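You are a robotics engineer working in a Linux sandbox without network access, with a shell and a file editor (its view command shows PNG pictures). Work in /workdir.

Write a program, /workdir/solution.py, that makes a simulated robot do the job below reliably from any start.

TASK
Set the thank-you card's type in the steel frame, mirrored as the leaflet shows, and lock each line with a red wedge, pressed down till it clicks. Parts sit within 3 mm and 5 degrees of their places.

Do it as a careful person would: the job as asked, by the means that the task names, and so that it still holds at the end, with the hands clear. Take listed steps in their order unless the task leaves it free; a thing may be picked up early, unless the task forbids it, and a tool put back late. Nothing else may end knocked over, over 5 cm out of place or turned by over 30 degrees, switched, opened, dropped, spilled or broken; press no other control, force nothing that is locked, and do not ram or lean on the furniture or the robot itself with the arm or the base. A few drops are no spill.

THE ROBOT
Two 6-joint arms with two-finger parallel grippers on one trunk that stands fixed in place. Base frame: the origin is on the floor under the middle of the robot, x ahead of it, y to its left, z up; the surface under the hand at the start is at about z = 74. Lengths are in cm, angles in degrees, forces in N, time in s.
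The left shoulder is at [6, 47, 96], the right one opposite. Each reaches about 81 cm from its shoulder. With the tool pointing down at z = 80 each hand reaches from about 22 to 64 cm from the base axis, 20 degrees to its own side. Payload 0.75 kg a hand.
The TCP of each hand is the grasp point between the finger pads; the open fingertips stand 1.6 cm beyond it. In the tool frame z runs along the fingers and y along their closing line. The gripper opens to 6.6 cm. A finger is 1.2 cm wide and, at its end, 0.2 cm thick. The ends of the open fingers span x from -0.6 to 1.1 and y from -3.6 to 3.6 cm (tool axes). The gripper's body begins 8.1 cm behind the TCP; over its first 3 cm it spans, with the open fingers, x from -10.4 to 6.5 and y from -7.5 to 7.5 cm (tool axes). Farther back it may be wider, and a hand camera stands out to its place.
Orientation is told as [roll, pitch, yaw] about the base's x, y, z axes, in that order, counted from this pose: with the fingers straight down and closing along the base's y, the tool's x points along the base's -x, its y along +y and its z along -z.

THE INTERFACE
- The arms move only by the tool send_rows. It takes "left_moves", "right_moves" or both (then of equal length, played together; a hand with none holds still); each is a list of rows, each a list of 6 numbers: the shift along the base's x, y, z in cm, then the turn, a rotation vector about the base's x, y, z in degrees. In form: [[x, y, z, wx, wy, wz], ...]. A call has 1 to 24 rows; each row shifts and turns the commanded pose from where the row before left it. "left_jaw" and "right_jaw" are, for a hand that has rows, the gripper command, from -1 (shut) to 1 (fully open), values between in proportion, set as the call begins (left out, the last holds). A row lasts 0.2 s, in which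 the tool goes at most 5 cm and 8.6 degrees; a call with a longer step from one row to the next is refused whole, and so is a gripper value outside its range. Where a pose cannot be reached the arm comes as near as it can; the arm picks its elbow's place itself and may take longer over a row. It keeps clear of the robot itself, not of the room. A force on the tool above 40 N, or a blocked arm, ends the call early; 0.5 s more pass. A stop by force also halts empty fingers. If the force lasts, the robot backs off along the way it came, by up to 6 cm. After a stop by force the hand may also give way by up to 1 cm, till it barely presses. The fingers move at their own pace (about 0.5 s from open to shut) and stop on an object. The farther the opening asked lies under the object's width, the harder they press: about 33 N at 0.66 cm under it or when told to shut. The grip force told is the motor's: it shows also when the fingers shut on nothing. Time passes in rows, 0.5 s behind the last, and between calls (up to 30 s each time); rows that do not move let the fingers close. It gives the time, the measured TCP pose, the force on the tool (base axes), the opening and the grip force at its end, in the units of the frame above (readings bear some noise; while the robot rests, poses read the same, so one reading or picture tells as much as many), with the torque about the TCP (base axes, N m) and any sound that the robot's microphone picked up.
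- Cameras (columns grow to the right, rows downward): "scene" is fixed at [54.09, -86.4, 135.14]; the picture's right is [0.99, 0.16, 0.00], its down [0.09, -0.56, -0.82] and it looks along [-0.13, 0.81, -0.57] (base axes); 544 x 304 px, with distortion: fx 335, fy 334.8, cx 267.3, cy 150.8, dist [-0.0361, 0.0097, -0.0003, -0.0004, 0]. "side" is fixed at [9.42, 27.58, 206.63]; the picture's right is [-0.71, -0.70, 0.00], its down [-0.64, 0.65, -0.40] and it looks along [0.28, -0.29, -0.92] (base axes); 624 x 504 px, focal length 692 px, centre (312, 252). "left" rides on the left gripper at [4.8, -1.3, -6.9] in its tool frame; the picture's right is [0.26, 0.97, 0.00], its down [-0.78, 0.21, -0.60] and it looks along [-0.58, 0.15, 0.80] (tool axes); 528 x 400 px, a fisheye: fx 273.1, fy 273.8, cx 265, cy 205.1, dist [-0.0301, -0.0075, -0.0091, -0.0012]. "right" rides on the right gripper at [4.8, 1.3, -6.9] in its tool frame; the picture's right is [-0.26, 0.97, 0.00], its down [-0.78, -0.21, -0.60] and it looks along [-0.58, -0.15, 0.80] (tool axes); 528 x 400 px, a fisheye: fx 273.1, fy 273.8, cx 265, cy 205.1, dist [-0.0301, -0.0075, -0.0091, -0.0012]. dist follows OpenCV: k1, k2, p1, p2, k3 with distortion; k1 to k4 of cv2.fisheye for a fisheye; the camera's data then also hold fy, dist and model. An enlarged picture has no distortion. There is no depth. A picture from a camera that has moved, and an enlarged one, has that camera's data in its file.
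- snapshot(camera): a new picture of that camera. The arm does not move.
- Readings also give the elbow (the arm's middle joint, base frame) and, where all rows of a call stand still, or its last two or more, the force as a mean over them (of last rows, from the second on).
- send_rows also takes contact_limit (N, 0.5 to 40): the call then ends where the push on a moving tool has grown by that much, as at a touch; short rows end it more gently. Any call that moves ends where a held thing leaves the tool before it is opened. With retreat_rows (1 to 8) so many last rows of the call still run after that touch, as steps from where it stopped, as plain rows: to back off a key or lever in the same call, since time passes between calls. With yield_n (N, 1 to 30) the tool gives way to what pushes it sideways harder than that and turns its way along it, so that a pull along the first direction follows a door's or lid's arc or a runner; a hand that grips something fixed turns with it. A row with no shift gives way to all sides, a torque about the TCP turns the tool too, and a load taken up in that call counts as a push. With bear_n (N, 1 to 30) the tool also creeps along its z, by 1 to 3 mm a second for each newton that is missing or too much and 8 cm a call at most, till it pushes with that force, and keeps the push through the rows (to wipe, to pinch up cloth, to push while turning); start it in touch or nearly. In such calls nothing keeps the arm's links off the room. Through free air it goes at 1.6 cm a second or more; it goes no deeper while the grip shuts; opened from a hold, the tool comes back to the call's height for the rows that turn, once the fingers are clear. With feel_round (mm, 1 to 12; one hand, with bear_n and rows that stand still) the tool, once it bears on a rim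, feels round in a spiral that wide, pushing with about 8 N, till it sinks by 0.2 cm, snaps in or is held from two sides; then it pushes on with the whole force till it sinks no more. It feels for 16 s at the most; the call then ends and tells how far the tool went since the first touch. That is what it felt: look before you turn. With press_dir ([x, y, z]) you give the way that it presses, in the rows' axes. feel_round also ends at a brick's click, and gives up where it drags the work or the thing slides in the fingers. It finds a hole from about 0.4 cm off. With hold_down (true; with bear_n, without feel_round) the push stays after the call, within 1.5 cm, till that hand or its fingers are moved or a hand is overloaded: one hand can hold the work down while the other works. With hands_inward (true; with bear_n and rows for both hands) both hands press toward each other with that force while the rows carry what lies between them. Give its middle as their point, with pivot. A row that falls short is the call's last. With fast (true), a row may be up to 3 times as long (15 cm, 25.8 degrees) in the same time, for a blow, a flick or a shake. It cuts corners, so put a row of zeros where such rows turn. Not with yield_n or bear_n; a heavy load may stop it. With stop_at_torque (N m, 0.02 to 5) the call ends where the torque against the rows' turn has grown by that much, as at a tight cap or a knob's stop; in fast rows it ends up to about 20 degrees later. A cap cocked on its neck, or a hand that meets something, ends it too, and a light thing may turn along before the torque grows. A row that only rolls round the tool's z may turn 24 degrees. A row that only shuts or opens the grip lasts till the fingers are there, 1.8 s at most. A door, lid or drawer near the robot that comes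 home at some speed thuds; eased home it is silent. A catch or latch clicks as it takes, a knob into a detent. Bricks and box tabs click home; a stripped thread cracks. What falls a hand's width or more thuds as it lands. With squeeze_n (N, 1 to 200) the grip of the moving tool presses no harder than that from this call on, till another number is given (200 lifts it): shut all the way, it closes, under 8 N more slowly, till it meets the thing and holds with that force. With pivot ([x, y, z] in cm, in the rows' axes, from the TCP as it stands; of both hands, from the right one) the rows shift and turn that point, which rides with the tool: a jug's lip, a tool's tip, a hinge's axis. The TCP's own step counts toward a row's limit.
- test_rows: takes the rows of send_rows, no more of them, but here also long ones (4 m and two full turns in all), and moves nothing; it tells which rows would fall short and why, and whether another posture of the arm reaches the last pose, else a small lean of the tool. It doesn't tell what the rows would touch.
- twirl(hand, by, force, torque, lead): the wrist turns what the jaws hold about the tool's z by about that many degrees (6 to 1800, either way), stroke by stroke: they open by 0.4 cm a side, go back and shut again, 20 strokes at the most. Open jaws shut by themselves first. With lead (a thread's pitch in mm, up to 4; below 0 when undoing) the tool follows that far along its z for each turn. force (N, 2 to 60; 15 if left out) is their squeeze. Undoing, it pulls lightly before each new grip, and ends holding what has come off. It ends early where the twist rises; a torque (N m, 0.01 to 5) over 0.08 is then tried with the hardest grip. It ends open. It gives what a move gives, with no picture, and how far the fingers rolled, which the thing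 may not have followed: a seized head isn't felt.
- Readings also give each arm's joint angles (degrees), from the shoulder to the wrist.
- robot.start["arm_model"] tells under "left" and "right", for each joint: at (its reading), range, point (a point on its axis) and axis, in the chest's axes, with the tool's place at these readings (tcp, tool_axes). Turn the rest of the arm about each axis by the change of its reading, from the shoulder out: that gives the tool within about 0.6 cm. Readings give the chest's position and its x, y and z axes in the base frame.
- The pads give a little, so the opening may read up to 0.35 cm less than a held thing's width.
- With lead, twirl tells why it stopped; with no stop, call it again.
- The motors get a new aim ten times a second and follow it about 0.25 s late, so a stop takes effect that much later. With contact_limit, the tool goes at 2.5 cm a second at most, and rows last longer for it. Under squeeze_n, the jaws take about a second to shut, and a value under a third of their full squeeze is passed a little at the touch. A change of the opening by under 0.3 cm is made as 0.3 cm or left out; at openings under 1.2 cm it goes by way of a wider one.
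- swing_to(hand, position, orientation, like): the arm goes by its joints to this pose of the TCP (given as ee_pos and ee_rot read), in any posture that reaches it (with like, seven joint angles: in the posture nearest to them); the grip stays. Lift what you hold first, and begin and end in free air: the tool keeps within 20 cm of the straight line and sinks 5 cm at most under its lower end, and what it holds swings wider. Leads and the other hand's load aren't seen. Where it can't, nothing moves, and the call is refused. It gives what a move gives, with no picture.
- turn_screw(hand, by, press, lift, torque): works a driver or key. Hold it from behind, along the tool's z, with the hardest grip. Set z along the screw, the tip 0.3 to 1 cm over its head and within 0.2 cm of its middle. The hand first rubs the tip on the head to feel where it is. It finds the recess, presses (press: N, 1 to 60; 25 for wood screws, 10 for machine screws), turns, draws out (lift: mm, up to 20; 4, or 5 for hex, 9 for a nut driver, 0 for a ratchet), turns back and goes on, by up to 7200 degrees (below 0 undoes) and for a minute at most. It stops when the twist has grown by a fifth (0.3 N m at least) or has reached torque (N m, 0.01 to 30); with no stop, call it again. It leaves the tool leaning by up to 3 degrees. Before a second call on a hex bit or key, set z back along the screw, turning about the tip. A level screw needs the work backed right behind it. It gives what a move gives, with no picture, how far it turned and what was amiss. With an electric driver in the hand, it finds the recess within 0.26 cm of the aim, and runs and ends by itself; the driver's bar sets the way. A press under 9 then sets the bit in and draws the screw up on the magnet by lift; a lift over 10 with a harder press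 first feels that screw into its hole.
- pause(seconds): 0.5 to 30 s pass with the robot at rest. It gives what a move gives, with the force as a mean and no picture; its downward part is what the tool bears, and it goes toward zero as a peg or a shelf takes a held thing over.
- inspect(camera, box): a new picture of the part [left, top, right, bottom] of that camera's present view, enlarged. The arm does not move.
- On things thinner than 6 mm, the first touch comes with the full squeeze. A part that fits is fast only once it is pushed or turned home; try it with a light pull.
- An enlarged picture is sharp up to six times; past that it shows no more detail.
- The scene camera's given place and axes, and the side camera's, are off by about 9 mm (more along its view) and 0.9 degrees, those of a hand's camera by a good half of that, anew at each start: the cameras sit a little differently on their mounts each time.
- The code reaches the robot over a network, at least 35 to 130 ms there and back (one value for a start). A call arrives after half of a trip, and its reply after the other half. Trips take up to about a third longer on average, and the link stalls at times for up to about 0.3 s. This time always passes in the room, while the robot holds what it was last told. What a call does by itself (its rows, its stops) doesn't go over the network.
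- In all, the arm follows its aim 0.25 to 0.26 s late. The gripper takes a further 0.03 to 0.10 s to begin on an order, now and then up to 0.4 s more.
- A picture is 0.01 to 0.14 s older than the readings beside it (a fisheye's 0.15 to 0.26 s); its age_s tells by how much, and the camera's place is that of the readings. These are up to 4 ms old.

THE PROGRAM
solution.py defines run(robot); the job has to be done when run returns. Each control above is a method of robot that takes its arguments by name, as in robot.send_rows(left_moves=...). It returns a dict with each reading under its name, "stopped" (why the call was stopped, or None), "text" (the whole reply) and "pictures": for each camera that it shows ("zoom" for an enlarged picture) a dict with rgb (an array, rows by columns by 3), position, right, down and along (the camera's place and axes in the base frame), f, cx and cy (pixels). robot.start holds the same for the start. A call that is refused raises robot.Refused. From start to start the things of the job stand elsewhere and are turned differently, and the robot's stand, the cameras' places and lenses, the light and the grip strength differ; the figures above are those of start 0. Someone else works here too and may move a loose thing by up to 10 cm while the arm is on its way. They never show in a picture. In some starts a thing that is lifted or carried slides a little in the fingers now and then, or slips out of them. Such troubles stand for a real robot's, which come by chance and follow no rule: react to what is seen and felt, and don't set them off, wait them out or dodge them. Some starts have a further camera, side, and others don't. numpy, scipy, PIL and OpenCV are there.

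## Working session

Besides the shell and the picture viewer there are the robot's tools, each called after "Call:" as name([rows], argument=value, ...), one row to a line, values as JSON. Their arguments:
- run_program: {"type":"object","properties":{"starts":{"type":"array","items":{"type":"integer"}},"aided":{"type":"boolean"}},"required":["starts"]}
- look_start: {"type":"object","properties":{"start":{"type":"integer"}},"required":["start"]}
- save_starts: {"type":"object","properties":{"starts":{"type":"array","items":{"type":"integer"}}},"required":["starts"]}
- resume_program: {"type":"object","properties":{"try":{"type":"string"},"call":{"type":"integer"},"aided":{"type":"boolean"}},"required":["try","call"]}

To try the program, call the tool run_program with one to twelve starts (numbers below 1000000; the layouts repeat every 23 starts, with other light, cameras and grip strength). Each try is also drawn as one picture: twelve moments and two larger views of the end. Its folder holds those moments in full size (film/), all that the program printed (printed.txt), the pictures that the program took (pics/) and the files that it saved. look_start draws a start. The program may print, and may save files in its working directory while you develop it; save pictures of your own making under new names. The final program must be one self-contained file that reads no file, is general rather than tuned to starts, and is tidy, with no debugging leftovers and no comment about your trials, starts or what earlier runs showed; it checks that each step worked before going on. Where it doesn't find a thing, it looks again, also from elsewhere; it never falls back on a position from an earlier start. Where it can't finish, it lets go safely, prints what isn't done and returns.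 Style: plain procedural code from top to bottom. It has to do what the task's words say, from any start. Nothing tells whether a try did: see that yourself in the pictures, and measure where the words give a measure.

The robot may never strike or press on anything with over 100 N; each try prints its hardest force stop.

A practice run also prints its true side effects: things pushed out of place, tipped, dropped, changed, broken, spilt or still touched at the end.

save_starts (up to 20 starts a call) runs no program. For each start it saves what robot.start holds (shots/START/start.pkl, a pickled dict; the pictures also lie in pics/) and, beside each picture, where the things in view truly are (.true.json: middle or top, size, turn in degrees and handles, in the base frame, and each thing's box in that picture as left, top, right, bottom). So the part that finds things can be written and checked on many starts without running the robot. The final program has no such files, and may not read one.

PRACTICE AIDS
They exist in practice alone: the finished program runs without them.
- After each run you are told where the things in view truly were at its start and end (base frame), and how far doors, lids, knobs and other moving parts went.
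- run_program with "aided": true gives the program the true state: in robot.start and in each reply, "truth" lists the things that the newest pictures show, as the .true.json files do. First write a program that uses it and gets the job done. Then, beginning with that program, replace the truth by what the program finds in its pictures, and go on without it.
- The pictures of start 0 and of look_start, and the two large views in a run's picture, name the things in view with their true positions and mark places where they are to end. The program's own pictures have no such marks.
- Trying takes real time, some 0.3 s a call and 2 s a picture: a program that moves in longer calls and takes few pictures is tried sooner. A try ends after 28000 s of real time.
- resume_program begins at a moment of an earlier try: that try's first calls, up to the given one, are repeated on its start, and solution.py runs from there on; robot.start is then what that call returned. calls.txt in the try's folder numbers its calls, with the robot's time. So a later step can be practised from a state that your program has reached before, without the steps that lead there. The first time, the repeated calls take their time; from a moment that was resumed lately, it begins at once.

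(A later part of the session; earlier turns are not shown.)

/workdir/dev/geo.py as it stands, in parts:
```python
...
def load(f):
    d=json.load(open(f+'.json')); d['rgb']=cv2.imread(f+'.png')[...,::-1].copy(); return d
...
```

```bash
cd /workdir && cat src/6_planning.py src/7_skills.py src/8_run.py
```

```text
# ------------------------------------------------------------------------------ planning

HOVER = 3.5
SETTING_TILT = 25
DRAG_BEARING = -150


def height_of(name):
    return WEDGE_HEIGHT if name in WEDGES else FACE_HEIGHT


def grip_pose(height, yaw=0, tilt=0, roll=0, back=0):
    """The tool's pose, in a thing's axes, with the fingertips at this height. With no yaw they
    close along the thing's y; a positive tilt lifts the camera; back grips nearer to the hand."""
    return (spin(z=yaw) @ pose((back * np.sign(tilt), 0, height), (0, tilt, 0)) @ spin(x=roll)
            @ spin(y=180) @ pose((-.15, 0, -1.6)))


def grip_height(name):
    return 1.85 if name in WEDGES else 1.1


def setting_grip(name):
    return grip_pose(grip_height(name), 0, SETTING_TILT)


def place_of(name):
    """Where the part belongs, in the frame's axes."""
    y, line = next((y, line) for y, line in LINES.items() if name in line)
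    before = sum(WIDTH[other] for other in line[:line.index(name)])
    return pose((SLOT_LENGTH / 2 - before - WIDTH[name] / 2, y, FLOOR))


def obstacles(but=None):
    """Boxes, as the pose of their middle and their half sizes."""
    frame = world["frame"]
    boxes = [(raised(frame, FRAME_HEIGHT / 2), (FRAME_LENGTH / 2, FRAME_DEPTH / 2, FRAME_HEIGHT / 2)),
             (frame @ pose((0, FRAME_DEPTH / 2 + 1.5, FRAME_HEIGHT / 2)), (4.5, 1.6, FRAME_HEIGHT / 2))]
    for name, where in {**loose, **{name: frame @ where for name, where in seated.items()}}.items():
        if name != but:
            half = height_of(name) / 2
            boxes.append((where @ pose((0, 0, half)), (WIDTH[name] / 2, PART_LENGTH / 2, half)))
    return boxes


def gap_to(boxes, points):
    """Each point's distance from the nearest box; inside one it is negative."""
    beyond = np.array([np.abs(apply(inv(where), points)) - half for where, half in boxes])
    return (norm(np.maximum(beyond, 0), axis=2) + np.minimum(beyond.max(2), 0)).min(0)


def crowding(hand, tool, opening, boxes):
    """Nothing where the hand has room, more where it is close to things, infinite where it has none."""
    points, radii = hand_points(hand, opening)
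    points = apply(tool, points)
    gap = (np.minimum(gap_to(boxes, points), points[:, 2] - TABLE + .2) - radii).min()
    return np.inf if gap < .05 else 4 * max(0, .6 - gap)


def grips(name, where):
    """All ways to take a loose part, as (cost, hand, grip, opening), the easiest first."""
    boxes, result = obstacles(name), []
    for hand, quarter, tilt, (askew, roll), back in itertools.product(
            arms, range(4), (0, 15, -15, 25, -25, -32, -38, -44, -49),
            ((0, 0), (15, 0), (-15, 0), (0, 12), (0, -12), (15, 12), (-15, -12), (15, -12), (-15, 12), (28, 0), (-28, 0)),
            (0, .6)):
        if (back or roll or abs(askew) > 20) and tilt > -30:
            continue
        grip = grip_pose(grip_height(name), 90 * quarter + askew, tilt, roll, back)
        cost = abs(tilt) / 30 + abs(askew) / 9 + abs(roll) / 7 + back * 1.5 + strain(hand, where @ grip)
        if cost < np.inf and strain(hand, raised(where @ grip, HOVER)) < np.inf:
            opening = (WIDTH[name] if quarter % 2 else PART_LENGTH) + 1.5 + abs(askew) / 25 + abs(roll) / 30
            cost += crowding(hand, where @ grip, opening, boxes)
            if cost < np.inf:
                result.append((cost, hand, grip, opening))
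    return sorted(result, key=lambda entry: entry[0])


def facings(name, where):
    return [where, where @ spin(z=180)] if name in SYMMETRIC else [where]


def setting_cost(name, where, boxes):
    """How hard it is for the right hand to take the part as it has to for setting it."""
    tool = where @ setting_grip(name)
    cost = max(strain("right", tool), strain("right", raised(tool, HOVER)))
    return cost if cost == np.inf else cost + crowding("right", tool, PART_LENGTH + 1.4, boxes)


def dock_pose():
    """The nearest place to draw the frame to, at which the right hand reaches all of it with ease."""
    way = apply(spin(z=DRAG_BEARING), (1, 0, 0))
    for length in range(25):
        dock = pose(length * way) @ world["frame"]
        if all(joints_for("right", dock @ place_of(name) @ setting_grip(name))[1] < 52 for name in WEDGES):
            break
    return dock


def lane(margin):
    """The boxes that the frame sweeps between its home and its dock, with room for the hand."""
    step = difference(world["dock"], world["home"])
    return [(moved(world["home"], step * share) @ pose((0, 1.5, 0)),
             (FRAME_LENGTH / 2 + margin, FRAME_DEPTH / 2 + 1.5 + margin, 5)) for share in np.linspace(0, 1, 6)]


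def free_spots(name):
    """Points of bare table that are clear of the other parts and of the frame's lane."""
    points = np.array([(x, y, TABLE + 1) for x in np.arange(27, 52, 2.) for y in np.arange(-46, 33, 2.)])
    bare = world["bare"] | (norm(GRID - loose[name][:2, 3], axis=2) < 5)
    share = cv2.blur(np.float32(bare), (37, 37))[tuple(np.int32((points[:, :2] - GRID[0, 0]) / CELL).T)]
    return points[(share > .93) & (gap_to(obstacles(name), points) > 4.2) & (gap_to(lane(0), points) > 4.6), :2]


def plan_move(name):
    """A grip and a new place that bring the part to where it can be taken for setting, or else
    to where the hands have more choice: (hand, grip, opening, place)."""
    where, boxes, spots = loose[name], obstacles(name), free_spots(name)
    ready, handy = [], []
    for spot in spots:
        for yaw in (0, 15, -15, 30):
            place = on_table(*spot, heading(world["frame"]) + yaw)
            cost = setting_cost(name, place, boxes) + abs(yaw) / 40 + distance(place, world["dock"]) / 30
            ready += [(cost, facing) for facing in facings(name, place) if cost < 2.5]
    for spot in spots:
        cost = 4 + abs(norm(spot - SHOULDER["left"][:2]) - 45) / 10 if spot[1] > 0 else 4 + abs(norm(spot - SHOULDER["right"][:2]) - 45) / 10
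        handy += [(cost + abs(spot[1]) / 20, on_table(*spot, heading(where) + yaw)) for yaw in (0, 45, -45, 90, -90)]
    places = sorted(ready + handy, key=lambda entry: entry[0])
    best = np.inf, None
    for grip_cost, hand, grip, opening in grips(name, where)[:14]:
        for place_cost, place in places:
            cost = grip_cost + place_cost
            if cost >= best[0]:
                break
            cost += max(strain(hand, place @ grip), strain(hand, raised(place @ grip, HOVER)))
            if cost < best[0]:
                cost += crowding(hand, place @ grip, opening, boxes)
                best = min(best, (cost, (hand, grip, opening, place)), key=lambda entry: entry[0])
    if best[1] is None:
        raise Trouble(f"no hand can take {name}")
    say("plan", name, best[0], best[1][0], "grip", heading(best[1][1] @ spin(y=180)), 180 - lean(best[1][1]), "to", best[1][3][:2, 3], heading(best[1][3]))  #D
    return best[1]


# ------------------------------------------------------------------------------ handling parts


def take(hand, name, where, grip, opening):
    """Picks a loose part up, after finding it anew from right above."""
    travel(hand, raised(where @ grip, HOVER), **jaw(hand, opening))
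    for _ in range(2):
        view = look(hand)
        guesses = around(where, (0, .7, -.7), (0, .7, -.7), (0,), (0,), (0,), (0, 20, -20))
        seen, share = best_fit(view, SHAPES[name], guesses, (1, 1, .4, .3, .3, 10), reaches=(12, 9, 6, 4, 3, 2, 2))
        note_fit(view, name, seen, share)  #D
        say("take", name, share, difference(seen, where))  #D
        if share < .7:
            del loose[name]
            scan(view)
            search([name], where)
            raise Trouble(f"{name} was not where it had been")
        loose[name] = on_table(*seen[:2, 3], heading(seen))
        shift, where = distance(seen, where), pose(seen[:3, 3], (0, 0, heading(seen)))
        if strain(hand, where @ grip) == np.inf:
            raise Trouble(f"{name} needs another grip")
        if shift < 1:
            break
        glide(hand, raised(where @ grip, HOVER))
    goal = where @ grip
    glide(hand, raised(goal, 1.8), raised(goal, 1.6), pace=1, rest=1)
    settle(hand, raised(goal, 1.6), .3, 2, 2)
    glide(hand, raised(goal, .1), pace=.6, rest=1)
    miss = settle(hand, goal, .2, 2, 2)
    say("at grip", difference(tool_now(hand), goal))  #D
    if miss > .5:
        raise Trouble(f"the fingers did not get down beside {name}")
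    grip = inv(tool_now(hand)) @ where
    set_jaw(hand, 0)
    say("shut", opening_now(hand), opening)  #D
    if not 1.7 < opening_now(hand) < opening - .6:
        raise Trouble(f"the fingers missed {name}")
    arms[hand]["held"] = name, centred(name, grip)
    del loose[name]


def centred(name, grip):
    """The part's pose in the tool's axes once the fingers have turned and slid it between them."""
    axis = np.argmax(np.abs(grip[1, :3]))
    across = grip[:3, axis] * np.sign(grip[1, axis])
    turn = np.degrees(np.cross(across, (0, 1, 0)))
    middle = apply(grip, (0, 0, grip_height(name)))
    return pose(middle * (1, 0, 1), turn) @ pose(-middle) @ grip


def tool_for(hand, where):
    """The tool's pose that puts the held part there."""
    return where @ inv(arms[hand]["held"][1])


def release(hand, opening):
    relax(hand)
    set_jaw(hand, opening)
    arms[hand]["held"] = None
    glide(hand, raised(tool_now(hand), HOVER + .5), pace=1)


def put_down(hand, place, opening):
    """Stands the held part on the table."""
    name = arms[hand]["held"][0]
    travel(hand, tool_for(hand, raised(place, HOVER)))
    view = look(hand)
    measure_held(view)
    scan(view)
    goal = tool_for(hand, place)
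    glide(hand, raised(goal, .9), rest=1)
    glide(hand, raised(goal, -.45), pace=.4, touching=True)
    say("put", difference(tool_now(hand), goal))  #D
    where = tool_now(hand) @ arms[hand]["held"][1]
    loose[name] = on_table(*where[:2, 3], heading(where))
    release(hand, opening)


def move_part(name):
    hand, grip, opening, place = plan_move(name)
    take(hand, name, loose[name], grip, opening)
    put_down(hand, place, opening)


def fetch(name):
    """Gets the part into the right hand, held as it has to be for setting it."""
    for _ in range(4):
        search([name])
        costs = [(setting_cost(name, where, obstacles(name)), where) for where in facings(name, loose[name])]
        cost, where = min(costs, key=lambda entry: entry[0])
        if cost < 2.5:
            take("right", name, where, setting_grip(name), PART_LENGTH + 1.4)
            return
        move_part(name)
    raise Trouble(f"{name} could not be brought within reach")


def entry_x(view, frame, name):
    """Where along the slot the part goes in, and where it ends, from the part before it."""
    line = next(line for line in LINES.values() if name in line)
    end = place_of(name)[0, 3]
    if line.index(name):
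        before = line[line.index(name) - 1]
        where, share = fit(view, SHAPES[before], frame @ seated[before], (.3, .3, .1, .3, .3, 1))
        note_fit(view, before, where, share)  #D
        say("before", before, share, difference(inv(frame) @ where, place_of(before)))  #D
        if share > .5:
            end = min(end, (inv(frame) @ where)[0, 3] - (WIDTH[before] + WIDTH[name]) / 2)
    if name in WEDGES:
        return (end + WIDTH[name] / 2 - SLOT_LENGTH / 2) / 2, end
    return end - .7, end


def insert(name):
    """Sets the held part in its slot. It goes in rolled a little, so that its near edge dips into
    the slot and the slot's wall guides it; then it is slid up to the part before it."""
    hand = "right"
    y = place_of(name)[1, 3]
    for attempt in range(4):
        above = world["frame"] @ place_of(name) @ pose((-1.6, 0, 2.7))
        (glide if attempt else travel)(hand, tool_for(hand, above))
        view = look(hand)
        measure_held(view)
        frame = measure_frame(view)
        x, end = entry_x(view, frame, name)

        def tool(along, across, up, roll=0):
            return tool_for(hand, frame @ pose((along, y + across, FLOOR + up), (roll, 0, 0)))

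        ready = tool(x, .3, 1.45, 5)
        glide(hand, raised(ready, .5), ready, pace=.8, rest=1)
        settle(hand, ready, .15, .5, 5)
        report("ready", frame, name)  #D
        glide(hand, tool(x, .3, .7, 5), pace=.25, touching=True)
        report("down", frame, name)  #D
        glide(hand, tool(x, -.3, .6, 5), pace=.15, touching=True)
        report("wall", frame, name)  #D
        glide(hand, tool(x, -.2, .2, 2), tool(x, 0, -.2), pace=.2, touching=True)
        report("floor", frame, name)  #D
        if name not in WEDGES:
            glide(hand, tool(end + .3, 0, 0), pace=.25, touching=True)
            report("slid", frame, name)  #D
        relax(hand)
        view = look(hand)
        where = inv(measure_frame_with(view)) @ view["tool"] @ arms[hand]["held"][1]
        say("IN", name, difference(where, place_of(name)))  #D
        if where[2, 3] < FLOOR + (.7 if name in WEDGES else .3) and abs(where[1, 3] - y) < .2 and lean(where) < 6:
            seated[name] = pose((where[0, 3], y, FLOOR))
            release(hand, PART_LENGTH + 1.3)
            return
        glide(hand, raised(tool_now(hand), 1.6), pace=.5)
    raise Trouble(f"{name} does not go into its slot")


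def measure_frame_with(view):
    measure_held(view)
    return measure_frame(view)


def press_wedge(name):
    """Presses the wedge down with the shut fingertips until it clicks."""
    hand = "right"
    top = world["frame"] @ seated[name] @ grip_pose(WEDGE_HEIGHT + .2, 0, SETTING_TILT, back=-.4)
    travel(hand, raised(top, 2), **jaw(hand, 0))
    settle(hand, raised(top, 1.2), .2, 1)
    link["clicked"] = False
    for depth in np.arange(.5, 3.6, .5):
        glide(hand, raised(top, -depth), pace=.25, touching=True)
        say("press", depth, difference(tool_now(hand), top), link["reading"]["right_contact_force"], link["clicked"])  #D
        if link["clicked"]:
            break
    relax(hand)
    glide(hand, raised(top, 3))


# ------------------------------------------------------------------------------ moving the frame


def look_at_frame():
    travel("right", viewpoint("right", world["frame"][:2, 3], 22), **jaw("right", FULL_OPENING))
    view = look("right")
    measure_frame(view, (2, 2, .4, .5, .5, 8), 1.2)
    scan(view)


def shove(goal, contact):
    """With the hand on the frame at this pose in its axes, slides the frame to the goal."""
    glide("right", goal @ contact, pace=.8, touching=True)
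    miss = difference(goal @ contact, tool_now("right")) * (1, 1, 0, 0, 0, 0)
    say("shove", miss, link["reading"]["right_contact_force"])  #D
    glide("right", moved(goal @ contact, np.clip(miss, -1.5, 1.5)), pace=.8, touching=True)
    relax("right")
    where = tool_now("right") @ inv(contact)
    world["frame"] = on_table(*where[:2, 3], heading(goal))


def rail_point(goal, y):
    """The point at this y on the line along which the frame's middle has to go."""
    way = apply(inv(world["frame"]), goal[:3, 3])
    return pose((np.clip(way[0] / way[1] * y, -5, 5), y, 0))


def draw_frame_near():
    """Pinches the frame's near rail and draws the frame to its dock."""
    contact = rail_point(world["dock"], RAIL / 2 - FRAME_DEPTH / 2) @ grip_pose(FLOOR + .35, 0, 15)
    travel("right", raised(world["frame"] @ contact, 3), **jaw("right", 3.6))
    goal = measure_frame(look("right")) @ contact
    glide("right", raised(goal, .2), pace=.8, rest=1)
    settle("right", goal, .2, 2, 3)
    set_jaw("right", 0)
    say("rail", opening_now("right"))  #D
    if 1 < opening_now("right") < 2.2:
        shove(world["dock"], contact)
    set_jaw("right", 3.6)
    look_at_frame()


def push_frame_home():
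    """Pushes the frame back with two fingertips against its near side."""
    contact = rail_point(world["home"], -FRAME_DEPTH / 2 - .55) @ grip_pose(.75, 90, -24)
    before = world["frame"] @ pose((0, -1, 0)) @ contact
    travel("right", raised(before, 3), **jaw("right", FULL_OPENING))
    glide("right", raised(before, .2), pace=.8, rest=1)
    settle("right", before, .25, 2, 3)
    glide("right", world["frame"] @ contact, pace=.5, touching=True)
    shove(world["home"], contact)
    glide("right", pose((-1, 0, 0)) @ tool_now("right"))
    look_at_frame()


# ------------------------------------------------------------------------------ the job


def recover():
    """Brings the hands back to a safe, empty state."""
    for hand, arm in arms.items():
        if arm["held"] and opening_now(hand) < 1.5:
            arm["held"] = None
        if arm["held"]:
            raise Trouble("still holding")
        if not arm["parked"]:
            relax(hand)
            set_jaw(hand, max(opening_now(hand) + 1.2, 4.5))
            glide(hand, raised(tool_now(hand), 3))


def persist(step, *arguments):
    for attempt in range(4):
        try:
            return step(*arguments)
        except Trouble as trouble:
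            say("TROUBLE", step.__name__, arguments, trouble)  #D
            if attempt == 3:
                raise
            recover()


def set_part(name):
    fetch(name)
    insert(name)


def run(robot):
    link.update(robot=robot, reading=robot.start, clicked=False)
    world["bare"] = np.zeros(GRID.shape[:2], bool)
    for hand in SHOULDER:
        meet_arm(hand)
    for hand in ("left", "right"):
        find_mount(hand)
    calibrate()
    search(list(WIDTH))
    check_truth()  #D
    world.update(home=world["frame"], dock=dock_pose())
    say("dock", world["dock"][:2, 3])  #D
    while True:
        blocking = [name for name in loose if gap_to(lane(0), body(name, loose[name])).min() < 2]
        if not blocking:
            break
        persist(move_part, blocking[0])
    draw_frame_near()
    say("docked", difference(world["frame"], world["dock"]))  #D
    for name in [name for line in LINES.values() for name in line[:-1]] + list(WEDGES):
        persist(set_part, name)
        if name in WEDGES:
            press_wedge(name)
    push_frame_home()
    for hand in arms:
        park(hand)
```

```bash
cd /workdir && ls runs; cat runs/010_start0/log.txt; cat runs/010_start9/log.txt; ls runs/010_start0 runs/010_start0/pics | head -30
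```

```text
002_start1
003_start0
005_start0
006_start0
007_start0
007_start9
008_start0
008_start5
009_start0
010_start0
010_start9
   5 #3 v0 mount left 1.00 [ 0.5  -0.66 -0.57 -0.08 -0.06  0.28]
  10 #6 v1 mount right 1.00 [-0.22 -0.13  0.51 -0.04 -0.12  0.19]
  16 #10 v2 frame 0.91 [51.63 -8.99 73.82] -88.24
  87 #49 v14 calibrated 12 [53.02 -9.62 74.  ] -89.20 
 [[ 0.01 -0.02  0.01  0.04  0.05  0.03]
 [-0.01  0.04 -0.1   0.09 -0.5   0.01]
 [ 0.01 -0.03  0.01  0.01 -0.11 -0.05]
 [ 0.   -0.02  0.03  0.07  0.29  0.05]
 [ 0.02 -0.03  0.1   0.15  0.03  0.03]
 [-0.04  0.04 -0.06  0.04  0.24 -0.02]
 [ 0.04 -0.01 -0.   -0.06  0.06 -0.02]
 [-0.06 -0.17 -0.12 -0.19  0.05 -0.03]
 [ 0.   -0.08  0.   -0.19 -0.03 -0.06]
 [ 0.03  0.04 -0.05 -0.17  0.16  0.02]
 [-0.1   0.04 -0.02  0.07  0.09  0.03]
 [ 0.06  0.39  0.62  0.17 -1.61  0.01]] 
 [-1.19  0.24  0.07  4.75  0.74 -1.28  0.01 -0.28  0.35  0.14 -0.01 -0.02 -0.14  0.11 -0.  ] 
 [ 2.17  0.23 -0.12 -5.43 -0.82  4.45 -0.01  0.28  0.14  0.16  0.01 -0.02 -0.22  0.22  0.  ]
 200 #114 v32   part wedge 1 [ 40.34 -16.16  73.92] 104.95 
 200 #114 v32   part wedge 2 [65.11  5.31 74.05] 8.25 
 200 #114 v32   part A [ 55.77 -40.75  74.  ] -92.17 (array([0.47, 0.25]), -93.0)
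 200 #114 v32   part L [ 56.92 -33.7   73.94] -83.87 (array([0.42, 0.3 ]), -85.0)
 200 #114 v32   part T [ 56.38 -23.4   74.13] -80.56 (array([0.18, 0.4 ]), -81.0)
 200 #114 v32   part K [ 62.25 -23.96  74.05] -91.66 (array([0.15, 0.44]), -93.0)
 200 #114 v32   part Y [38.   -4.65 74.05] 125.71 (array([0.1 , 0.35]), 125.0)
 200 #114 v32   part heart [ 44.47 -42.75  73.85] -129.12 (array([0.27, 0.35]), -130.0)
 200 #114 v32   part flower [54.72 14.47 74.1 ] 19.84 (array([-0.18,  0.37]), -161.0)
 200 #114 v32   part E [56.31 21.97 73.95] 83.16 (array([-0.19,  0.47]), 82.0)
 200 #114 v32   part O [ 36.2  -33.21  73.91] 111.46 (array([0.3 , 0.29]), -69.0)
 200 #114 v32   part U [52.26  6.45 74.01] -92.18 (array([0.16, 0.35]), -94.0)
 200 #114 v32   part N [44.25 23.34 74.08] 7.12 (array([-0.25,  0.44]), 6.0)
 200 #114 v32   part H [46.47 13.34 74.05] 88.75 (array([-0.03,  0.34]), 88.0)
Traceback (most recent call last):
  File "solution.py", line 1292, in run
    try: _run(Spy(robot))
         ~~~~^^^^^^^^^^^^
  File "solution.py", line 1239, in run
    world.update(home=world["frame"], dock=dock_pose())
                                           ~~~~~~~~~^^
  File "solution.py", line 1299, in dock_pose
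    def dock_pose(): raise Trouble("stop")
                     ^^^^^^^^^^^^^^^^^^^^^
<run_path>.Trouble: stop

   5 #3 v0 mount left 1.00 [-0.32 -0.37  0.31 -0.07 -0.03  0.2 ]
   9 #6 v1 mount right 1.00 [ 1.47  0.06 -0.92 -0.19  0.12  0.29]
  16 #10 v2 frame 0.90 [ 54.03 -10.79  73.73] -91.13
  88 #49 v14 calibrated 11 [52.99 -9.71 74.  ] -90.34 
 [[-0.01 -0.01  0.02 -0.15 -0.16 -0.07]
 [ 0.05  0.03 -0.01 -0.   -0.13  0.02]
 [-0.02 -0.   -0.02 -0.14 -0.04 -0.01]
 [ 0.01 -0.02 -0.01  0.18  0.1   0.09]
 [-0.01 -0.01  0.06  0.12 -0.13 -0.  ]
 [-0.03  0.02 -0.05 -0.    0.3  -0.01]
 [ 0.05  0.04 -0.01  0.02 -0.03 -0.02]
 [-0.27  0.    0.01 -0.25 -0.13  0.03]
 [ 0.02 -0.1   0.02  0.06  0.13 -0.02]
 [-0.05  0.39 -0.05 -0.21  0.24  0.29]
 [ 0.14 -0.09  0.03  0.17 -0.11 -0.29]] 
 [-2.08  0.49 -0.85  6.95  2.18 -0.58 -0.06 -0.02 -0.08 -0.    0.05 -0.03 -0.07  0.03 -0.  ] 
 [-0.94 -0.13 -0.03  3.17  0.27 -2.43  0.06  0.02  0.23  0.17  0.03 -0.02 -0.03  0.08 -0.  ]
 211 #122 v34   part wedge 1 [ 48.52 -24.38  74.13] 94.34 
 211 #122 v34   part wedge 2 [62.39 10.57 73.98] 168.31 
 211 #122 v34   part K [ 62.69 -27.95  73.93] -63.23 (array([0.19, 0.25]), -63.0)
 211 #122 v34   part flower [54.44 16.19 74.13] 21.07 (array([-0.26,  0.49]), -159.0)
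 211 #122 v34   part E [56.36 22.05 73.91] 82.10 (array([-0.14,  0.55]), 82.0)
 211 #122 v34   part H [37.27  9.83 74.  ] 87.82 (array([-0.13,  0.33]), 88.0)
 211 #122 v34   part U [51.26  8.44 73.93] -73.91 (array([-0.04,  0.44]), -75.0)
 211 #122 v34   part N [46.67 25.66 73.94] 11.89 (array([-0.13,  0.56]), 12.0)
 211 #122 v34   part Y [44.74  8.69 73.95] 84.90 (array([-0.06,  0.39]), 85.0)
 211 #122 v34   part O [ 42.97 -36.17  74.03] 127.22 (array([0.17, 0.33]), -52.0)
 211 #122 v34   part A [ 62.65 -41.57  74.19] -74.08 (array([0.25, 0.23]), -73.0)
 211 #122 v34   part T [ 48.96 -29.79  74.26] -73.98 (array([0.16, 0.41]), -74.0)
 211 #122 v34   part L [ 56.64 -33.68  74.29] -85.08 (array([0.14, 0.32]), -85.0)
 211 #122 v34   part heart [ 51.91 -41.5   73.99] -90.80 (array([0.11, 0.2 ]), -90.0)
Traceback (most recent call last):
  File "solution.py", line 1292, in run
    try: _run(Spy(robot))
         ~~~~^^^^^^^^^^^^
  File "solution.py", line 1239, in run
    world.update(home=world["frame"], dock=dock_pose())
                                           ~~~~~~~~~^^
  File "solution.py", line 1299, in dock_pose
    def dock_pose(): raise Trouble("stop")
                     ^^^^^^^^^^^^^^^^^^^^^
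<run_path>.Trouble: stop

runs/010_start0:
calls.txt
film
film.png
log.pkl
log.txt
pics
printed.txt
solution.py

runs/010_start0/pics:
000_left.json
000_left.png
000_right.json
000_right.png
000_scene.json
000_scene.png
000_side.json
000_side.png
004_left.json
004_left.png
007_right.json
007_right.png
012_right.json
012_right.png
016_right.json
016_right.png
020_right.json
020_right.png
023_right.json
```

View /workdir/start0/pics/000_scene.png

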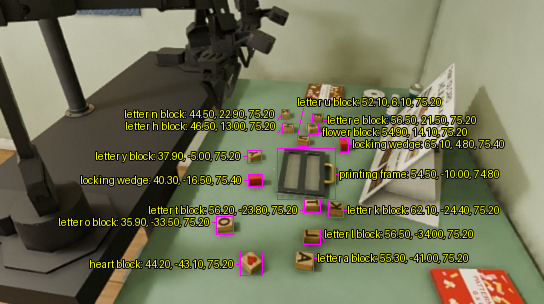

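```bash
cd /workdir && cat > /tmp/a.py <<'E'
import pickle,numpy as np,sys
np.set_printoptions(precision=1,suppress=True,linewidth=200)
for r in ('010_start0','010_start9'):
    L=pickle.load(open(f'runs/{r}/log.pkl','rb'))
    prev=set()
    for i,v in enumerate(L['views']):
        c=v['camera'];g=c[:3,:3]@np.array([0,0,1.]);p=c[:3,3]+g*(74-c[2,3])/g[2]
        print(i,v['hand'],c[:3,3],p[:2],len(v['loose']),sorted(set(v['loose'])-prev),sorted(prev-set(v['loose'])));prev=set(v['loose'])
E
python3 /tmp/a.py; python3 dev/lay.py | head -60
```

```text
0 left [24.6 33.8 90.3] [40.  26.6] 0 [] []
1 right [ 24.4 -33.8  90. ] [ 39.8 -26.7] 0 [] []
2 right [ 39.5 -19.  101.5] [63.8 -6.3] 0 [] []
3 right [ 41.  -17.8  97.4] [62.7 -6.4] 0 [] []
4 right [ 46.9 -24.   88.6] [63.1 -3.1] 0 [] []
5 right [ 45.8 -19.1  91.7] [61.7 -6.5] 0 [] []
6 right [ 41.9 -12.1  92.4] [ 60.  -19.1] 0 [] []
7 right [45.4 -9.  96.3] [ 50.8 -18.7] 0 [] []
8 right [ 53.6 -21.   93.9] [50.4 -5.3] 0 [] []
9 left [43.1  1.7 93.1] [ 63.8 -15.7] 0 [] []
10 left [49.5  5.  89.2] [ 61.5 -20.7] 0 [] []
11 left [43.8  0.5 89.3] [ 59.4 -17.7] 0 [] []
12 left [40.4 -4.8 91.3] [60.  -3.6] 0 [] []
13 left [42.9 -8.6 95.4] [51.2 -1.7] 0 [] []
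14 left [53.5  0.5 92.4] [ 48.1 -13.8] 0 [] []
15 right [ 23.4 -29.1  94.4] [ 40.7 -17.3] 6 ['K', 'T', 'U', 'Y', 'wedge 1', 'wedge 2'] []
16 left [56.4 29.2 93.6] [76.  26.7] 7 ['O'] []
17 left [22.6 33.2 95.9] [43.8 22. ] 7 [] []
18 right [ 45.6 -49.2  93.8] [ 65.  -54.7] 7 [] []
19 right [ 48.6 -12.6  94.4] [67.2 -2.8] 9 ['A', 'L'] []
20 left [45.5 41.5 94.2] [66.4 43. ] 9 [] []
21 right [ 46.6 -25.7  94.1] [ 66.1 -20.4] 9 [] []
22 right [ 37.8 -14.   94.4] [55.5 -1.8] 9 [] []
23 left [56.1 17.2 92.2] [76.2  9.9] 9 [] []
24 right [ 56.7 -24.7  93.5] [ 75.8 -21. ] 9 [] []
25 right [ 26.1 -15.7  95.9] [42.5  1.5] 9 [] []
26 right [ 35.8 -26.7  94.8] [ 56.1 -18.8] 9 [] []
27 right [ 33.8 -48.8  95.1] [ 55.2 -55. ] 9 [] []
28 right [ 53.1 -14.5  89.3] [76.7 -3.9] 10 ['heart'] []
29 left [47.3 17.1 93.7] [65.4  9.3] 10 [] []
30 right [ 21.1 -40.4  94.8] [ 42.6 -35.5] 12 ['E', 'flower'] []
31 left [24.8 20.2 94.1] [39.7  6.5] 12 [] []
32 left [36.8 18.5 94.5] [54.9  8. ] 12 [] []
0 left [24.6 33.8 90.3] [40.1 26.5] 0 [] []
1 right [ 24.5 -33.7  90. ] [ 39.8 -26.8] 0 [] []
2 right [ 39.4 -18.9 101.5] [63.8 -6. ] 0 [] []
3 right [ 43.  -19.1  97.3] [65.6 -8.8] 0 [] []
4 right [ 46.  -22.6  89. ] [61.8 -0.2] 0 [] []
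5 right [ 44.5 -16.7  91.7] [59.9 -2.9] 0 [] []
6 right [ 40.2 -10.3  92.2] [ 58.1 -16.1] 0 [] []
7 right [43.2 -6.7 96. ] [ 48.8 -16.1] 0 [] []
8 right [ 52.2 -18.2  94.1] [47.7 -2.2] 0 [] []
9 left [42.3  3.1 94.9] [ 61.6 -12.8] 0 [] []
10 left [49.1  6.3 86.8] [ 60.9 -19.6] 0 [] []
11 left [43.8  0.7 90.3] [ 60.8 -19.2] 0 [] []
12 left [40.1 -4.9 91. ] [59.6 -3.4] 0 [] []
13 left [ 43.8 -10.   98.3] [52.5 -1.4] 0 [] []
14 left [53.3  1.  91.3] [ 47.7 -13.6] 0 [] []
15 left [22.8 32.5 97. ] [44.5 22.8] 6 ['K', 'L', 'U', 'Y', 'wedge 1', 'wedge 2'] []
16 right [ 45.7 -49.   94.1] [ 65.3 -54.3] 6 [] []
17 left [56.4 29.2 93.9] [76.4 26.5] 7 ['heart'] []
18 right [ 23.8 -28.9  95. ] [ 42.2 -16.5] 7 [] []
19 right [ 48.2 -12.8  93.2] [65.5 -4.3] 8 ['O'] []
20 left [45.6 41.8 94. ] [65.9 43.4] 8 [] []
21 right [ 37.3 -14.   93.9] [53.7 -2.7] 8 [] []
22 right [ 57.  -24.9  94.3] [ 77.7 -21.2] 8 [] []
23 right [ 47.2 -25.3  95.4] [ 69.5 -18.8] 8 [] []
24 left [54.6 18.3 90.9] [77.3  9.9] 8 [] []
25 right [ 35.6 -26.7  94.2] [ 54.5 -19. ] 8 [] []
26 left [25.1 20.5 94.2] [40.3  6.5] 8 [] []
27 right [ 55.  -13.6  90.9] [76.9 -3.8] 9 ['H'] []
28 left [48.  17.1 93.7] [66.1  9.3] 9 [] []
29 right [ 34.  -49.   94.7] [ 54.1 -55. ] 11 ['E', 'flower'] []
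30 left [36.8 18.4 94.2] [54.4  7.9] 11 [] []
31 right [ 21.  -40.1  95.4] [ 43.7 -34.8] 12 ['N'] []
32 right [ 25.4 -15.5  93.7] [39.  -1.5] 12 [] []
33 right [ 34.6 -38.1  95.4] [ 57.7 -36.1] 12 [] []
34 right [ 45.8 -37.7  94. ] [ 66.2 -37.7] 13 ['T'] []
0 ['scene', 'right', 'left', 'side'] [34.87, 5.34, 102.12] [34.96, -22.84, 103.31] [ 54.09 -86.4  135.14] 335.0 (304, 544, 3) 273.1 (400, 528, 3) [6.0, 47.0, 0.0]
    flower 55,14,-161 | heart 44,-43,-130 | a 55,-41,-93 | e 56,22,82 | h 46,13,88 | k 62,-24,-93 | l 56,-34,-85 | n 44,23,6 | o 36,-34,-69 | t 56,-24,-81 | u 52,6,-94 | y 38,-5,125 | wedge 40,-16,-75 | wedge 65,5,8 | frame 54,-10,-90 {(74.0, 76.8), (74.0, 76.3), (74.0, 75.6)}
1 ['scene', 'right', 'left', 'side'] [34.73, 6.13, 98.9] [36.5, -20.23, 101.25] [ 33.65 -77.76 135.27] 346.2 (304, 544, 3) 273.1 (400, 528, 3) [6.0, 47.0, 0.0]
    flower 68,19,-137 | heart 61,-34,-94 | a 48,-36,-102 | e 62,26,82 | h 42,20,96 | k 69,-26,-71 | l 62,-29,-85 | n 50,19,32 | o 49,-23,-101 | t 61,-24,-89 | u 48,11,-127 | y 45,4,91 | wedge 47,-14,-83 | wedge 70,12,-20 | frame 60,-5,-90 {(74.0, 76.8), (74.0, 76.3), (74.0, 75.6)}
2 ['scene', 'right', 'left', 'side'] [27.79, 8.13, 106.24] [44.17, -26.81, 97.7] [ 45.64  57.66 147.01] 315.5 (304, 544, 3) 273.1 (400, 528, 3) [6.0, 47.0, 0.0]
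    flower 63,11,-143 | heart 46,-30,-81 | ink case 52,-60,-82 | ink case 64,-58,-102 | a 61,-40,-95 | h 56,18,78 | k 64,-20,-100 | l 56,-29,-85 | n 47,26,-27 | o 38,-30,-98 | t 54,-20,-110 | u 48,13,-64 | y 38,4,126 | wedge 41,-23,-101 | wedge 62,18,26 | frame 54,-5,-90 {(74.0, 76.8), (74.0, 76.3), (74.0, 75.9), (74.0, 75.6)}
3 ['scene', 'right', 'left', 'side'] [27.71, 8.55, 105.28] [37.45, -18.29, 99.21] [ 35.64  60.92 136.54] 380.1 (304, 544, 3) 273.1 (400, 528, 3) [6.0, 47.0, 0.0]
    flower 60,20,153 | heart 48,-28,-107 | a 66,-37,-92 | h 40,8,63 | k 64,-18,-102 | l 56,-29,-85 | n 52,18,-5 | o 42,-22,-108 | t 57,-20,-59 | u 60,13,-112 | y 47,12,100 | wedge 48,-20,-94 | wedge 66,14,-10 | frame 54,-5,-90 {(74.0, 76.8), (74.0, 76.3), (74.0, 75.6)}
4 ['scene', 'right', 'left', 'side'] [33.67, 10.75, 102.14] [36.45, -26.11, 99.99] [ 45.24  60.79 143.81] 337.1 (304, 544, 3) 273.1 (400, 528, 3) [6.0, 47.0, 0.0]
    flower 44,10,180 | heart 60,-39,-112 | ink case 52,-60,-82 | a 67,-28,-113 | e 56,26,82 | h 43,18,60 | k 68,-17,-118 | l 56,-29,-85 | n 56,20,-18 | o 49,-25,-53 | t 56,-23,-82 | u 56,13,-96 | y 42,2,74 | wedge 42,-23,-105 | wedge 62,16,-16 | frame 54,-5,-90 {(74.0, 76.8), (74.0, 76.3), (74.0, 75.9), (74.0, 75.6)}
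5 ['scene', 'right', 'left', 'side'] [33.47, 11.25, 100.19] [31.01, -16.87, 106.35] [ 86.17  29.02 163.5 ] 282.7 (304, 544, 3) 273.1 (400, 528, 3) [6.0, 47.0, 0.0]
    flower 56,20,-151 | heart 43,-40,-135 | a 61,-40,-66 | e 56,26,82 | h 47,20,76 | k 67,-17,-112 | l 56,-29,-85 | n 49,27,-16 | o 38,-25,-118 | t 58,-21,-113 | u 57,9,-93 | y 43,11,104 | wedge 48,-20,-106 | wedge 66,9,17 | frame 54,-5,-90 {(74.0, 76.8), (74.0, 76.3), (74.0, 75.6)}
6 ['scene', 'right', 'left', 'side'] [33.88, 10.0, 101.14] [35.61, -21.89, 106.88] [ 32.15  61.16 136.24] 356.0 (304, 544, 3) 273.1 (400, 528, 3) [6.0, 47.0, 0.0]
    flower 62,22,-173 | heart 53,-38,-69 | a 60,-37,-66 | e 56,26,82 | h 40,14,123 | k 62,-26,-89 | l 56,-29,-85 | n 54,17,11 | o 41,-28,-63 | t 52,-23,-55 | u 58,10,-87 | y 47,14,104 | wedge 39,-17,-71 | wedge 67,13,-1 | frame 54,-5,-90 {(74.0, 76.8), (74.0, 76.3), (74.0, 75.6)}
7 ['scene', 'right', 'left', 'side'] [32.54, 13.93, 100.67] [37.87, -17.35, 96.93] [5.000e-02 6.327e+01 1.809e+02] 399.9 (304, 544, 3) 273.1 (400, 528, 3) [6.0, 47.0, 0.0]
    flower 57,19,169 | heart 36,-32,-82 | a 61,-38,-66 | e 56,26,82 | h 43,6,87 | k 62,-25,-81 | l 56,-29,-85 | n 50,24,36 | o 50,-25,-91 | t 44,-22,-111 | u 57,13,-110 | y 47,15,109 | wedge 38,-14,-62 | wedge 63,15,-11 | frame 54,-5,-90 {(74.0, 76.8), (74.0, 76.3), (74.0, 75.6)}
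8 ['scene', 'right', 'left', 'side'] [34.78, 6.05, 101.11] [38.42, -26.68, 97.1] [ 28.85  60.81 137.68] 377.4 (304, 544, 3) 273.1 (400, 528, 3) [6.0, 47.0, 0.0]
    flower 63,18,-169 | heart 45,-24,-87 | ink case 52,-60,-82 | a 58,-34,-84 | e 56,26,82 | h 37,8,79 | k 65,-19,-61 | l 56,-29,-85 | n 45,20,-26 | o 38,-17,-79 | t 55,-22,-119 | u 51,16,-61 | y 36,-1,121 | wedge 49,-18,-88 | wedge 68,8,7 | frame 54,-5,-90 {(74.0, 76.8), (74.0, 76.3), (74.0, 75.9), (74.0, 75.6)}
9 ['scene', 'right', 'left', 'side'] [34.39, 7.98, 98.99] [30.83, -17.34, 105.14] [ 44.11  56.11 156.66] 304.9 (304, 544, 3) 273.1 (400, 528, 3) [6.0, 47.0, 0.0]
    flower 55,16,-159 | heart 52,-42,-90 | a 62,-42,-73 | e 56,22,82 | h 37,10,88 | k 62,-28,-63 | l 56,-34,-85 | n 47,25,12 | o 43,-36,-52 | t 49,-30,-74 | u 51,8,-75 | y 45,8,85 | wedge 48,-25,-84 | wedge 62,10,-9 | frame 54,-10,-90 {(74.0, 76.8), (74.0, 76.3), (74.0, 75.6)}
10 ['scene', 'right', 'left', 'side'] [33.99, 9.59, 98.6] [34.96, -22.81, 105.72] [ 74.58 -51.95 155.89] 295.2 (304, 544, 3) 273.1 (400, 528, 3) [6.0, 47.0, 0.0]
    flower 55,20,-151 | heart 45,-29,-107 | a 56,-40,-132 | e 56,26,82 | h 39,12,50 | k 63,-22,-100 | l 56,-29,-85 | n 48,21,-8 | o 43,-19,-88 | t 56,-19,-87 | u 58,11,-74 | y 50,11,89 | wedge 39,-11,-115 | wedge 67,11,3 | frame 54,-5,-90 {(74.0, 76.8), (74.0, 76.3), (74.0, 75.6)}
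11 ['scene', 'right', 'left', 'side'] [28.59, 4.17, 105.02] [41.96, -32.81, 100.91] [ 45.84  49.37 158.03] 319.2 (304, 544, 3) 273.1 (400, 528, 3) [6.0, 47.0, 0.0]
    flower 63,22,163 | heart 50,-36,-79 | ink case 52,-60,-82 | ink case 64,-58,-102 | a 66,-39,-110 | h 57,18,83 | k 62,-23,-86 | l 56,-29,-85 | n 42,13,-23 | o 47,-27,-109 | t 55,-19,-64 | u 53,13,-105 | y 38,5,56 | wedge 44,-21,-89 | wedge 62,16,21 | frame 54,-5,-90 {(74.0, 76.8), (74.0, 76.3), (74.0, 75.6), (74.0, 75.9)}
12 ['scene', 'right', 'left', 'side'] [34.13, 8.81, 98.15] [31.85, -15.26, 101.19] [ 40.94  65.94 138.02] 381.9 (304, 544, 3) 273.1 (400, 528, 3) [6.0, 47.0, 0.0]
    flower 60,16,-176 | heart 44,-33,-113 | a 69,-39,-106 | e 62,26,82 | h 42,9,100 | k 69,-18,-93 | l 62,-29,-85 | n 46,20,2 | o 50,-31,-98 | t 57,-22,-89 | u 57,9,-77 | y 48,14,90 | wedge 44,-19,-121 | wedge 67,13,26 | frame 60,-5,-90 {(74.0, 76.8), (74.0, 76.3), (74.0, 75.6)}
13 ['scene', 'right', 'left', 'side'] [32.74, 13.44, 99.91] [31.05, -16.93, 107.68] [ 24.58 -75.58 133.14] 388.0 (304, 544, 3) 273.1 (400, 528, 3) [6.0, 47.0, 0.0]
    flower 57,18,-161 | heart 38,-24,-99 | a 69,-30,-60 | e 56,26,82 | h 42,19,67 | k 62,-25,-83 | l 56,-29,-85 | n 49,28,6 | o 44,-26,-110 | t 69,-15,-115 | u 53,11,-123 | y 36,-1,83 | wedge 44,-19,-102 | wedge 64,13,-34 | frame 54,-5,-90 {(74.0, 76.8), (74.0, 76.3), (74.0, 75.6)}
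14 ['scene', 'right', 'left', 'side'] [34.38, 7.97, 98.12] [36.08, -20.94, 98.22] [ 30.05  60.1  153.42] 299.1 (304, 544, 3) 273.1 (400, 528, 3) [6.0, 47.0, 0.0]
    flower 63,18,-179 | heart 58,-39,-85 | a 66,-31,-123 | e 56,26,82 | h 48,17,59 | k 70,-15,-113 | l 56,-29,-85 | n 50,31,34 | o 44,-27,-108 | t 60,-21,-72 | u 51,11,-121 | y 43,10,120 | wedge 51,-20,-94 | wedge 67,6,2 | frame 54,-5,-90 {(74.0, 76.8), (74.0, 76.3), (74.0, 75.6)}
15 ['scene', 'right', 'left', 'side'] [35.1, 4.22, 102.88] [38.35, -30.75, 103.9] [ 52.8  -81.48 150.31] 302.7 (304, 544, 3) 273.1 (400, 528, 3) [6.0, 47.0, 0.0]
    flower 62,8,166 | heart 44,-34,-63 | a 56,-50,-118 | e 56,16,82 | h 36,-1,86 | k 63,-32,-82 | l 56,-39,-85 | n 38,11,32 | o 44,-41,-77 | t 54,-32,-51 | u 53,2,-104 | y 45,-0,98 | wedge 38,-20,-73 | wedge 63,1,-6 | frame 54,-15,-90 {(74.0, 76.8), (74.0, 76.3), (74.0, 75.6)}
16 ['scene', 'right', 'left', 'side'] [35.04, 4.03, 100.72] [34.49, -23.6, 107.55] [ 33.34  56.91 142.08] 320.8 (304, 544, 3) 273.1 (400, 528, 3) [6.0, 47.0, 0.0]
    flower 62,15,173 | heart 55,-46,-103 | a 62,-37,-106 | e 56,22,82 | h 37,8,81 | k 66,-17,-88 | l 56,-34,-85 | n 42,18,-3 | o 38,-21,-65 | t 62,-26,-107 | u 52,10,-131 | y 39,-2,57 | wedge 47,-25,-84 | wedge 62,9,-22 | frame 54,-10,-90 {(74.0, 76.8), (74.0, 76.3), (74.0, 75.6)}
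17 ['scene', 'right', 'left', 'side'] [34.1, 9.27, 102.67] [31.76, -15.46, 105.11] [ 33.37  64.27 149.41] 347.6 (304, 544, 3) 273.1 (400, 528, 3) [6.0, 47.0, 0.0]
    flower 60,20,175 | heart 50,-32,-101 | a 74,-31,-107 | e 62,26,82 | h 46,17,79 | k 68,-19,-83 | l 62,-29,-85 | n 56,30,-17 | o 45,-23,-59 | t 60,-23,-77 | u 58,11,-63 | y 43,2,97 | wedge 43,-13,-114 | wedge 71,15,-31 | frame 60,-5,-90 {(74.0, 76.8), (74.0, 76.3), (74.0, 75.6)}
18 ['scene', 'right', 'left', 'side'] [34.57, 7.2, 98.78] [30.29, -18.23, 107.25] [ 38.63 -75.81 144.7 ] 370.0 (304, 544, 3) 273.1 (400, 528, 3) [6.0, 47.0, 0.0]
    flower 55,19,175 | heart 47,-33,-131 | a 58,-38,-128 | e 56,26,82 | h 62,21,49 | k 66,-12,-77 | l 56,-29,-85 | n 39,15,-31 | o 41,-26,-83 | t 63,-20,-124 | u 47,12,-105 | y 42,-0,70 | wedge 44,-21,-79 | wedge 65,15,-3 | frame 54,-5,-90 {(74.0, 76.8), (74.0, 76.3), (74.0, 75.6)}
19 ['scene', 'right', 'left', 'side'] [33.35, 11.67, 103.19] [46.82, -31.0, 98.25] [ 23.36  61.49 135.44] 380.1 (304, 544, 3) 273.1 (400, 528, 3) [6.0, 47.0, 0.0]
    flower 56,18,-159 | heart 60,-38,-95 | ink case 52,-60,-82 | a 64,-32,-62 | e 56,26,82 | h 39,10,66 | k 63,-24,-58 | l 56,-29,-85 | n 47,21,20 | o 42,-30,-63 | t 57,-22,-104 | u 49,14,-53 | y 42,0,65 | wedge 46,-20,-88 | wedge 67,14,-9 | frame 54,-5,-90 {(74.0, 76.8), (74.0, 76.3), (74.0, 75.9), (74.0, 75.6)}
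20 ['scene', 'right', 'left', 'side'] [33.98, 9.68, 103.85] [40.22, -24.17, 98.63] [ 79.11  31.31 157.69] 279.7 (304, 544, 3) 273.1 (400, 528, 3) [6.0, 47.0, 0.0]
    flower 62,16,-163 | heart 37,-40,-133 | a 70,-37,-88 | e 56,22,82 | h 41,16,65 | k 66,-18,-84 | l 56,-34,-85 | n 50,16,-20 | o 49,-32,-87 | t 49,-26,-101 | u 57,10,-89 | y 47,8,90 | wedge 40,-17,-100 | wedge 66,9,26 | frame 54,-10,-90 {(74.0, 76.8), (74.0, 76.3), (74.0, 75.6)}
21 ['scene', 'right', 'left', 'side'] [35.05, 3.79, 99.57] [32.61, -30.13, 100.5] [ 43.01  44.5  161.64] 383.4 (304, 544, 3) 273.1 (400, 528, 3) [6.0, 47.0, 0.0]
    flower 65,13,-175 | heart 38,-40,-99 | a 57,-45,-106 | e 56,22,82 | h 42,4,104 | k 65,-26,-91 | l 56,-34,-85 | n 39,14,-32 | o 38,-34,-100 | t 56,-26,-97 | u 58,10,-110 | y 43,-4,102 | wedge 38,-22,-78 | wedge 65,4,28 | frame 54,-10,-90 {(74.0, 76.8), (74.0, 76.3), (74.0, 75.6)}
22 ['scene', 'right', 'left', 'side'] [38.81, 15.18, 94.79] [36.16, -20.74, 104.58] [ 22.72  59.25 186.93] 399.9 (304, 544, 3) 273.1 (400, 528, 3) [6.0, 47.0, 0.0]
    flower 58,21,-159 | heart 46,-24,-90 | a 62,-37,-65 | e 56,26,82 | h 38,6,113 | k 63,-27,-52 | l 56,-29,-85 | n 39,14,-29 | o 40,-23,-80 | t 54,-19,-97 | u 56,10,-88 | y 50,11,93 | wedge 37,-18,-103 | wedge 63,13,15 | paper pad 59,49,-95 | frame 54,-5,-90 {(74.0, 76.8), (74.0, 76.3), (74.0, 75.2), (74.0, 75.6)}
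```

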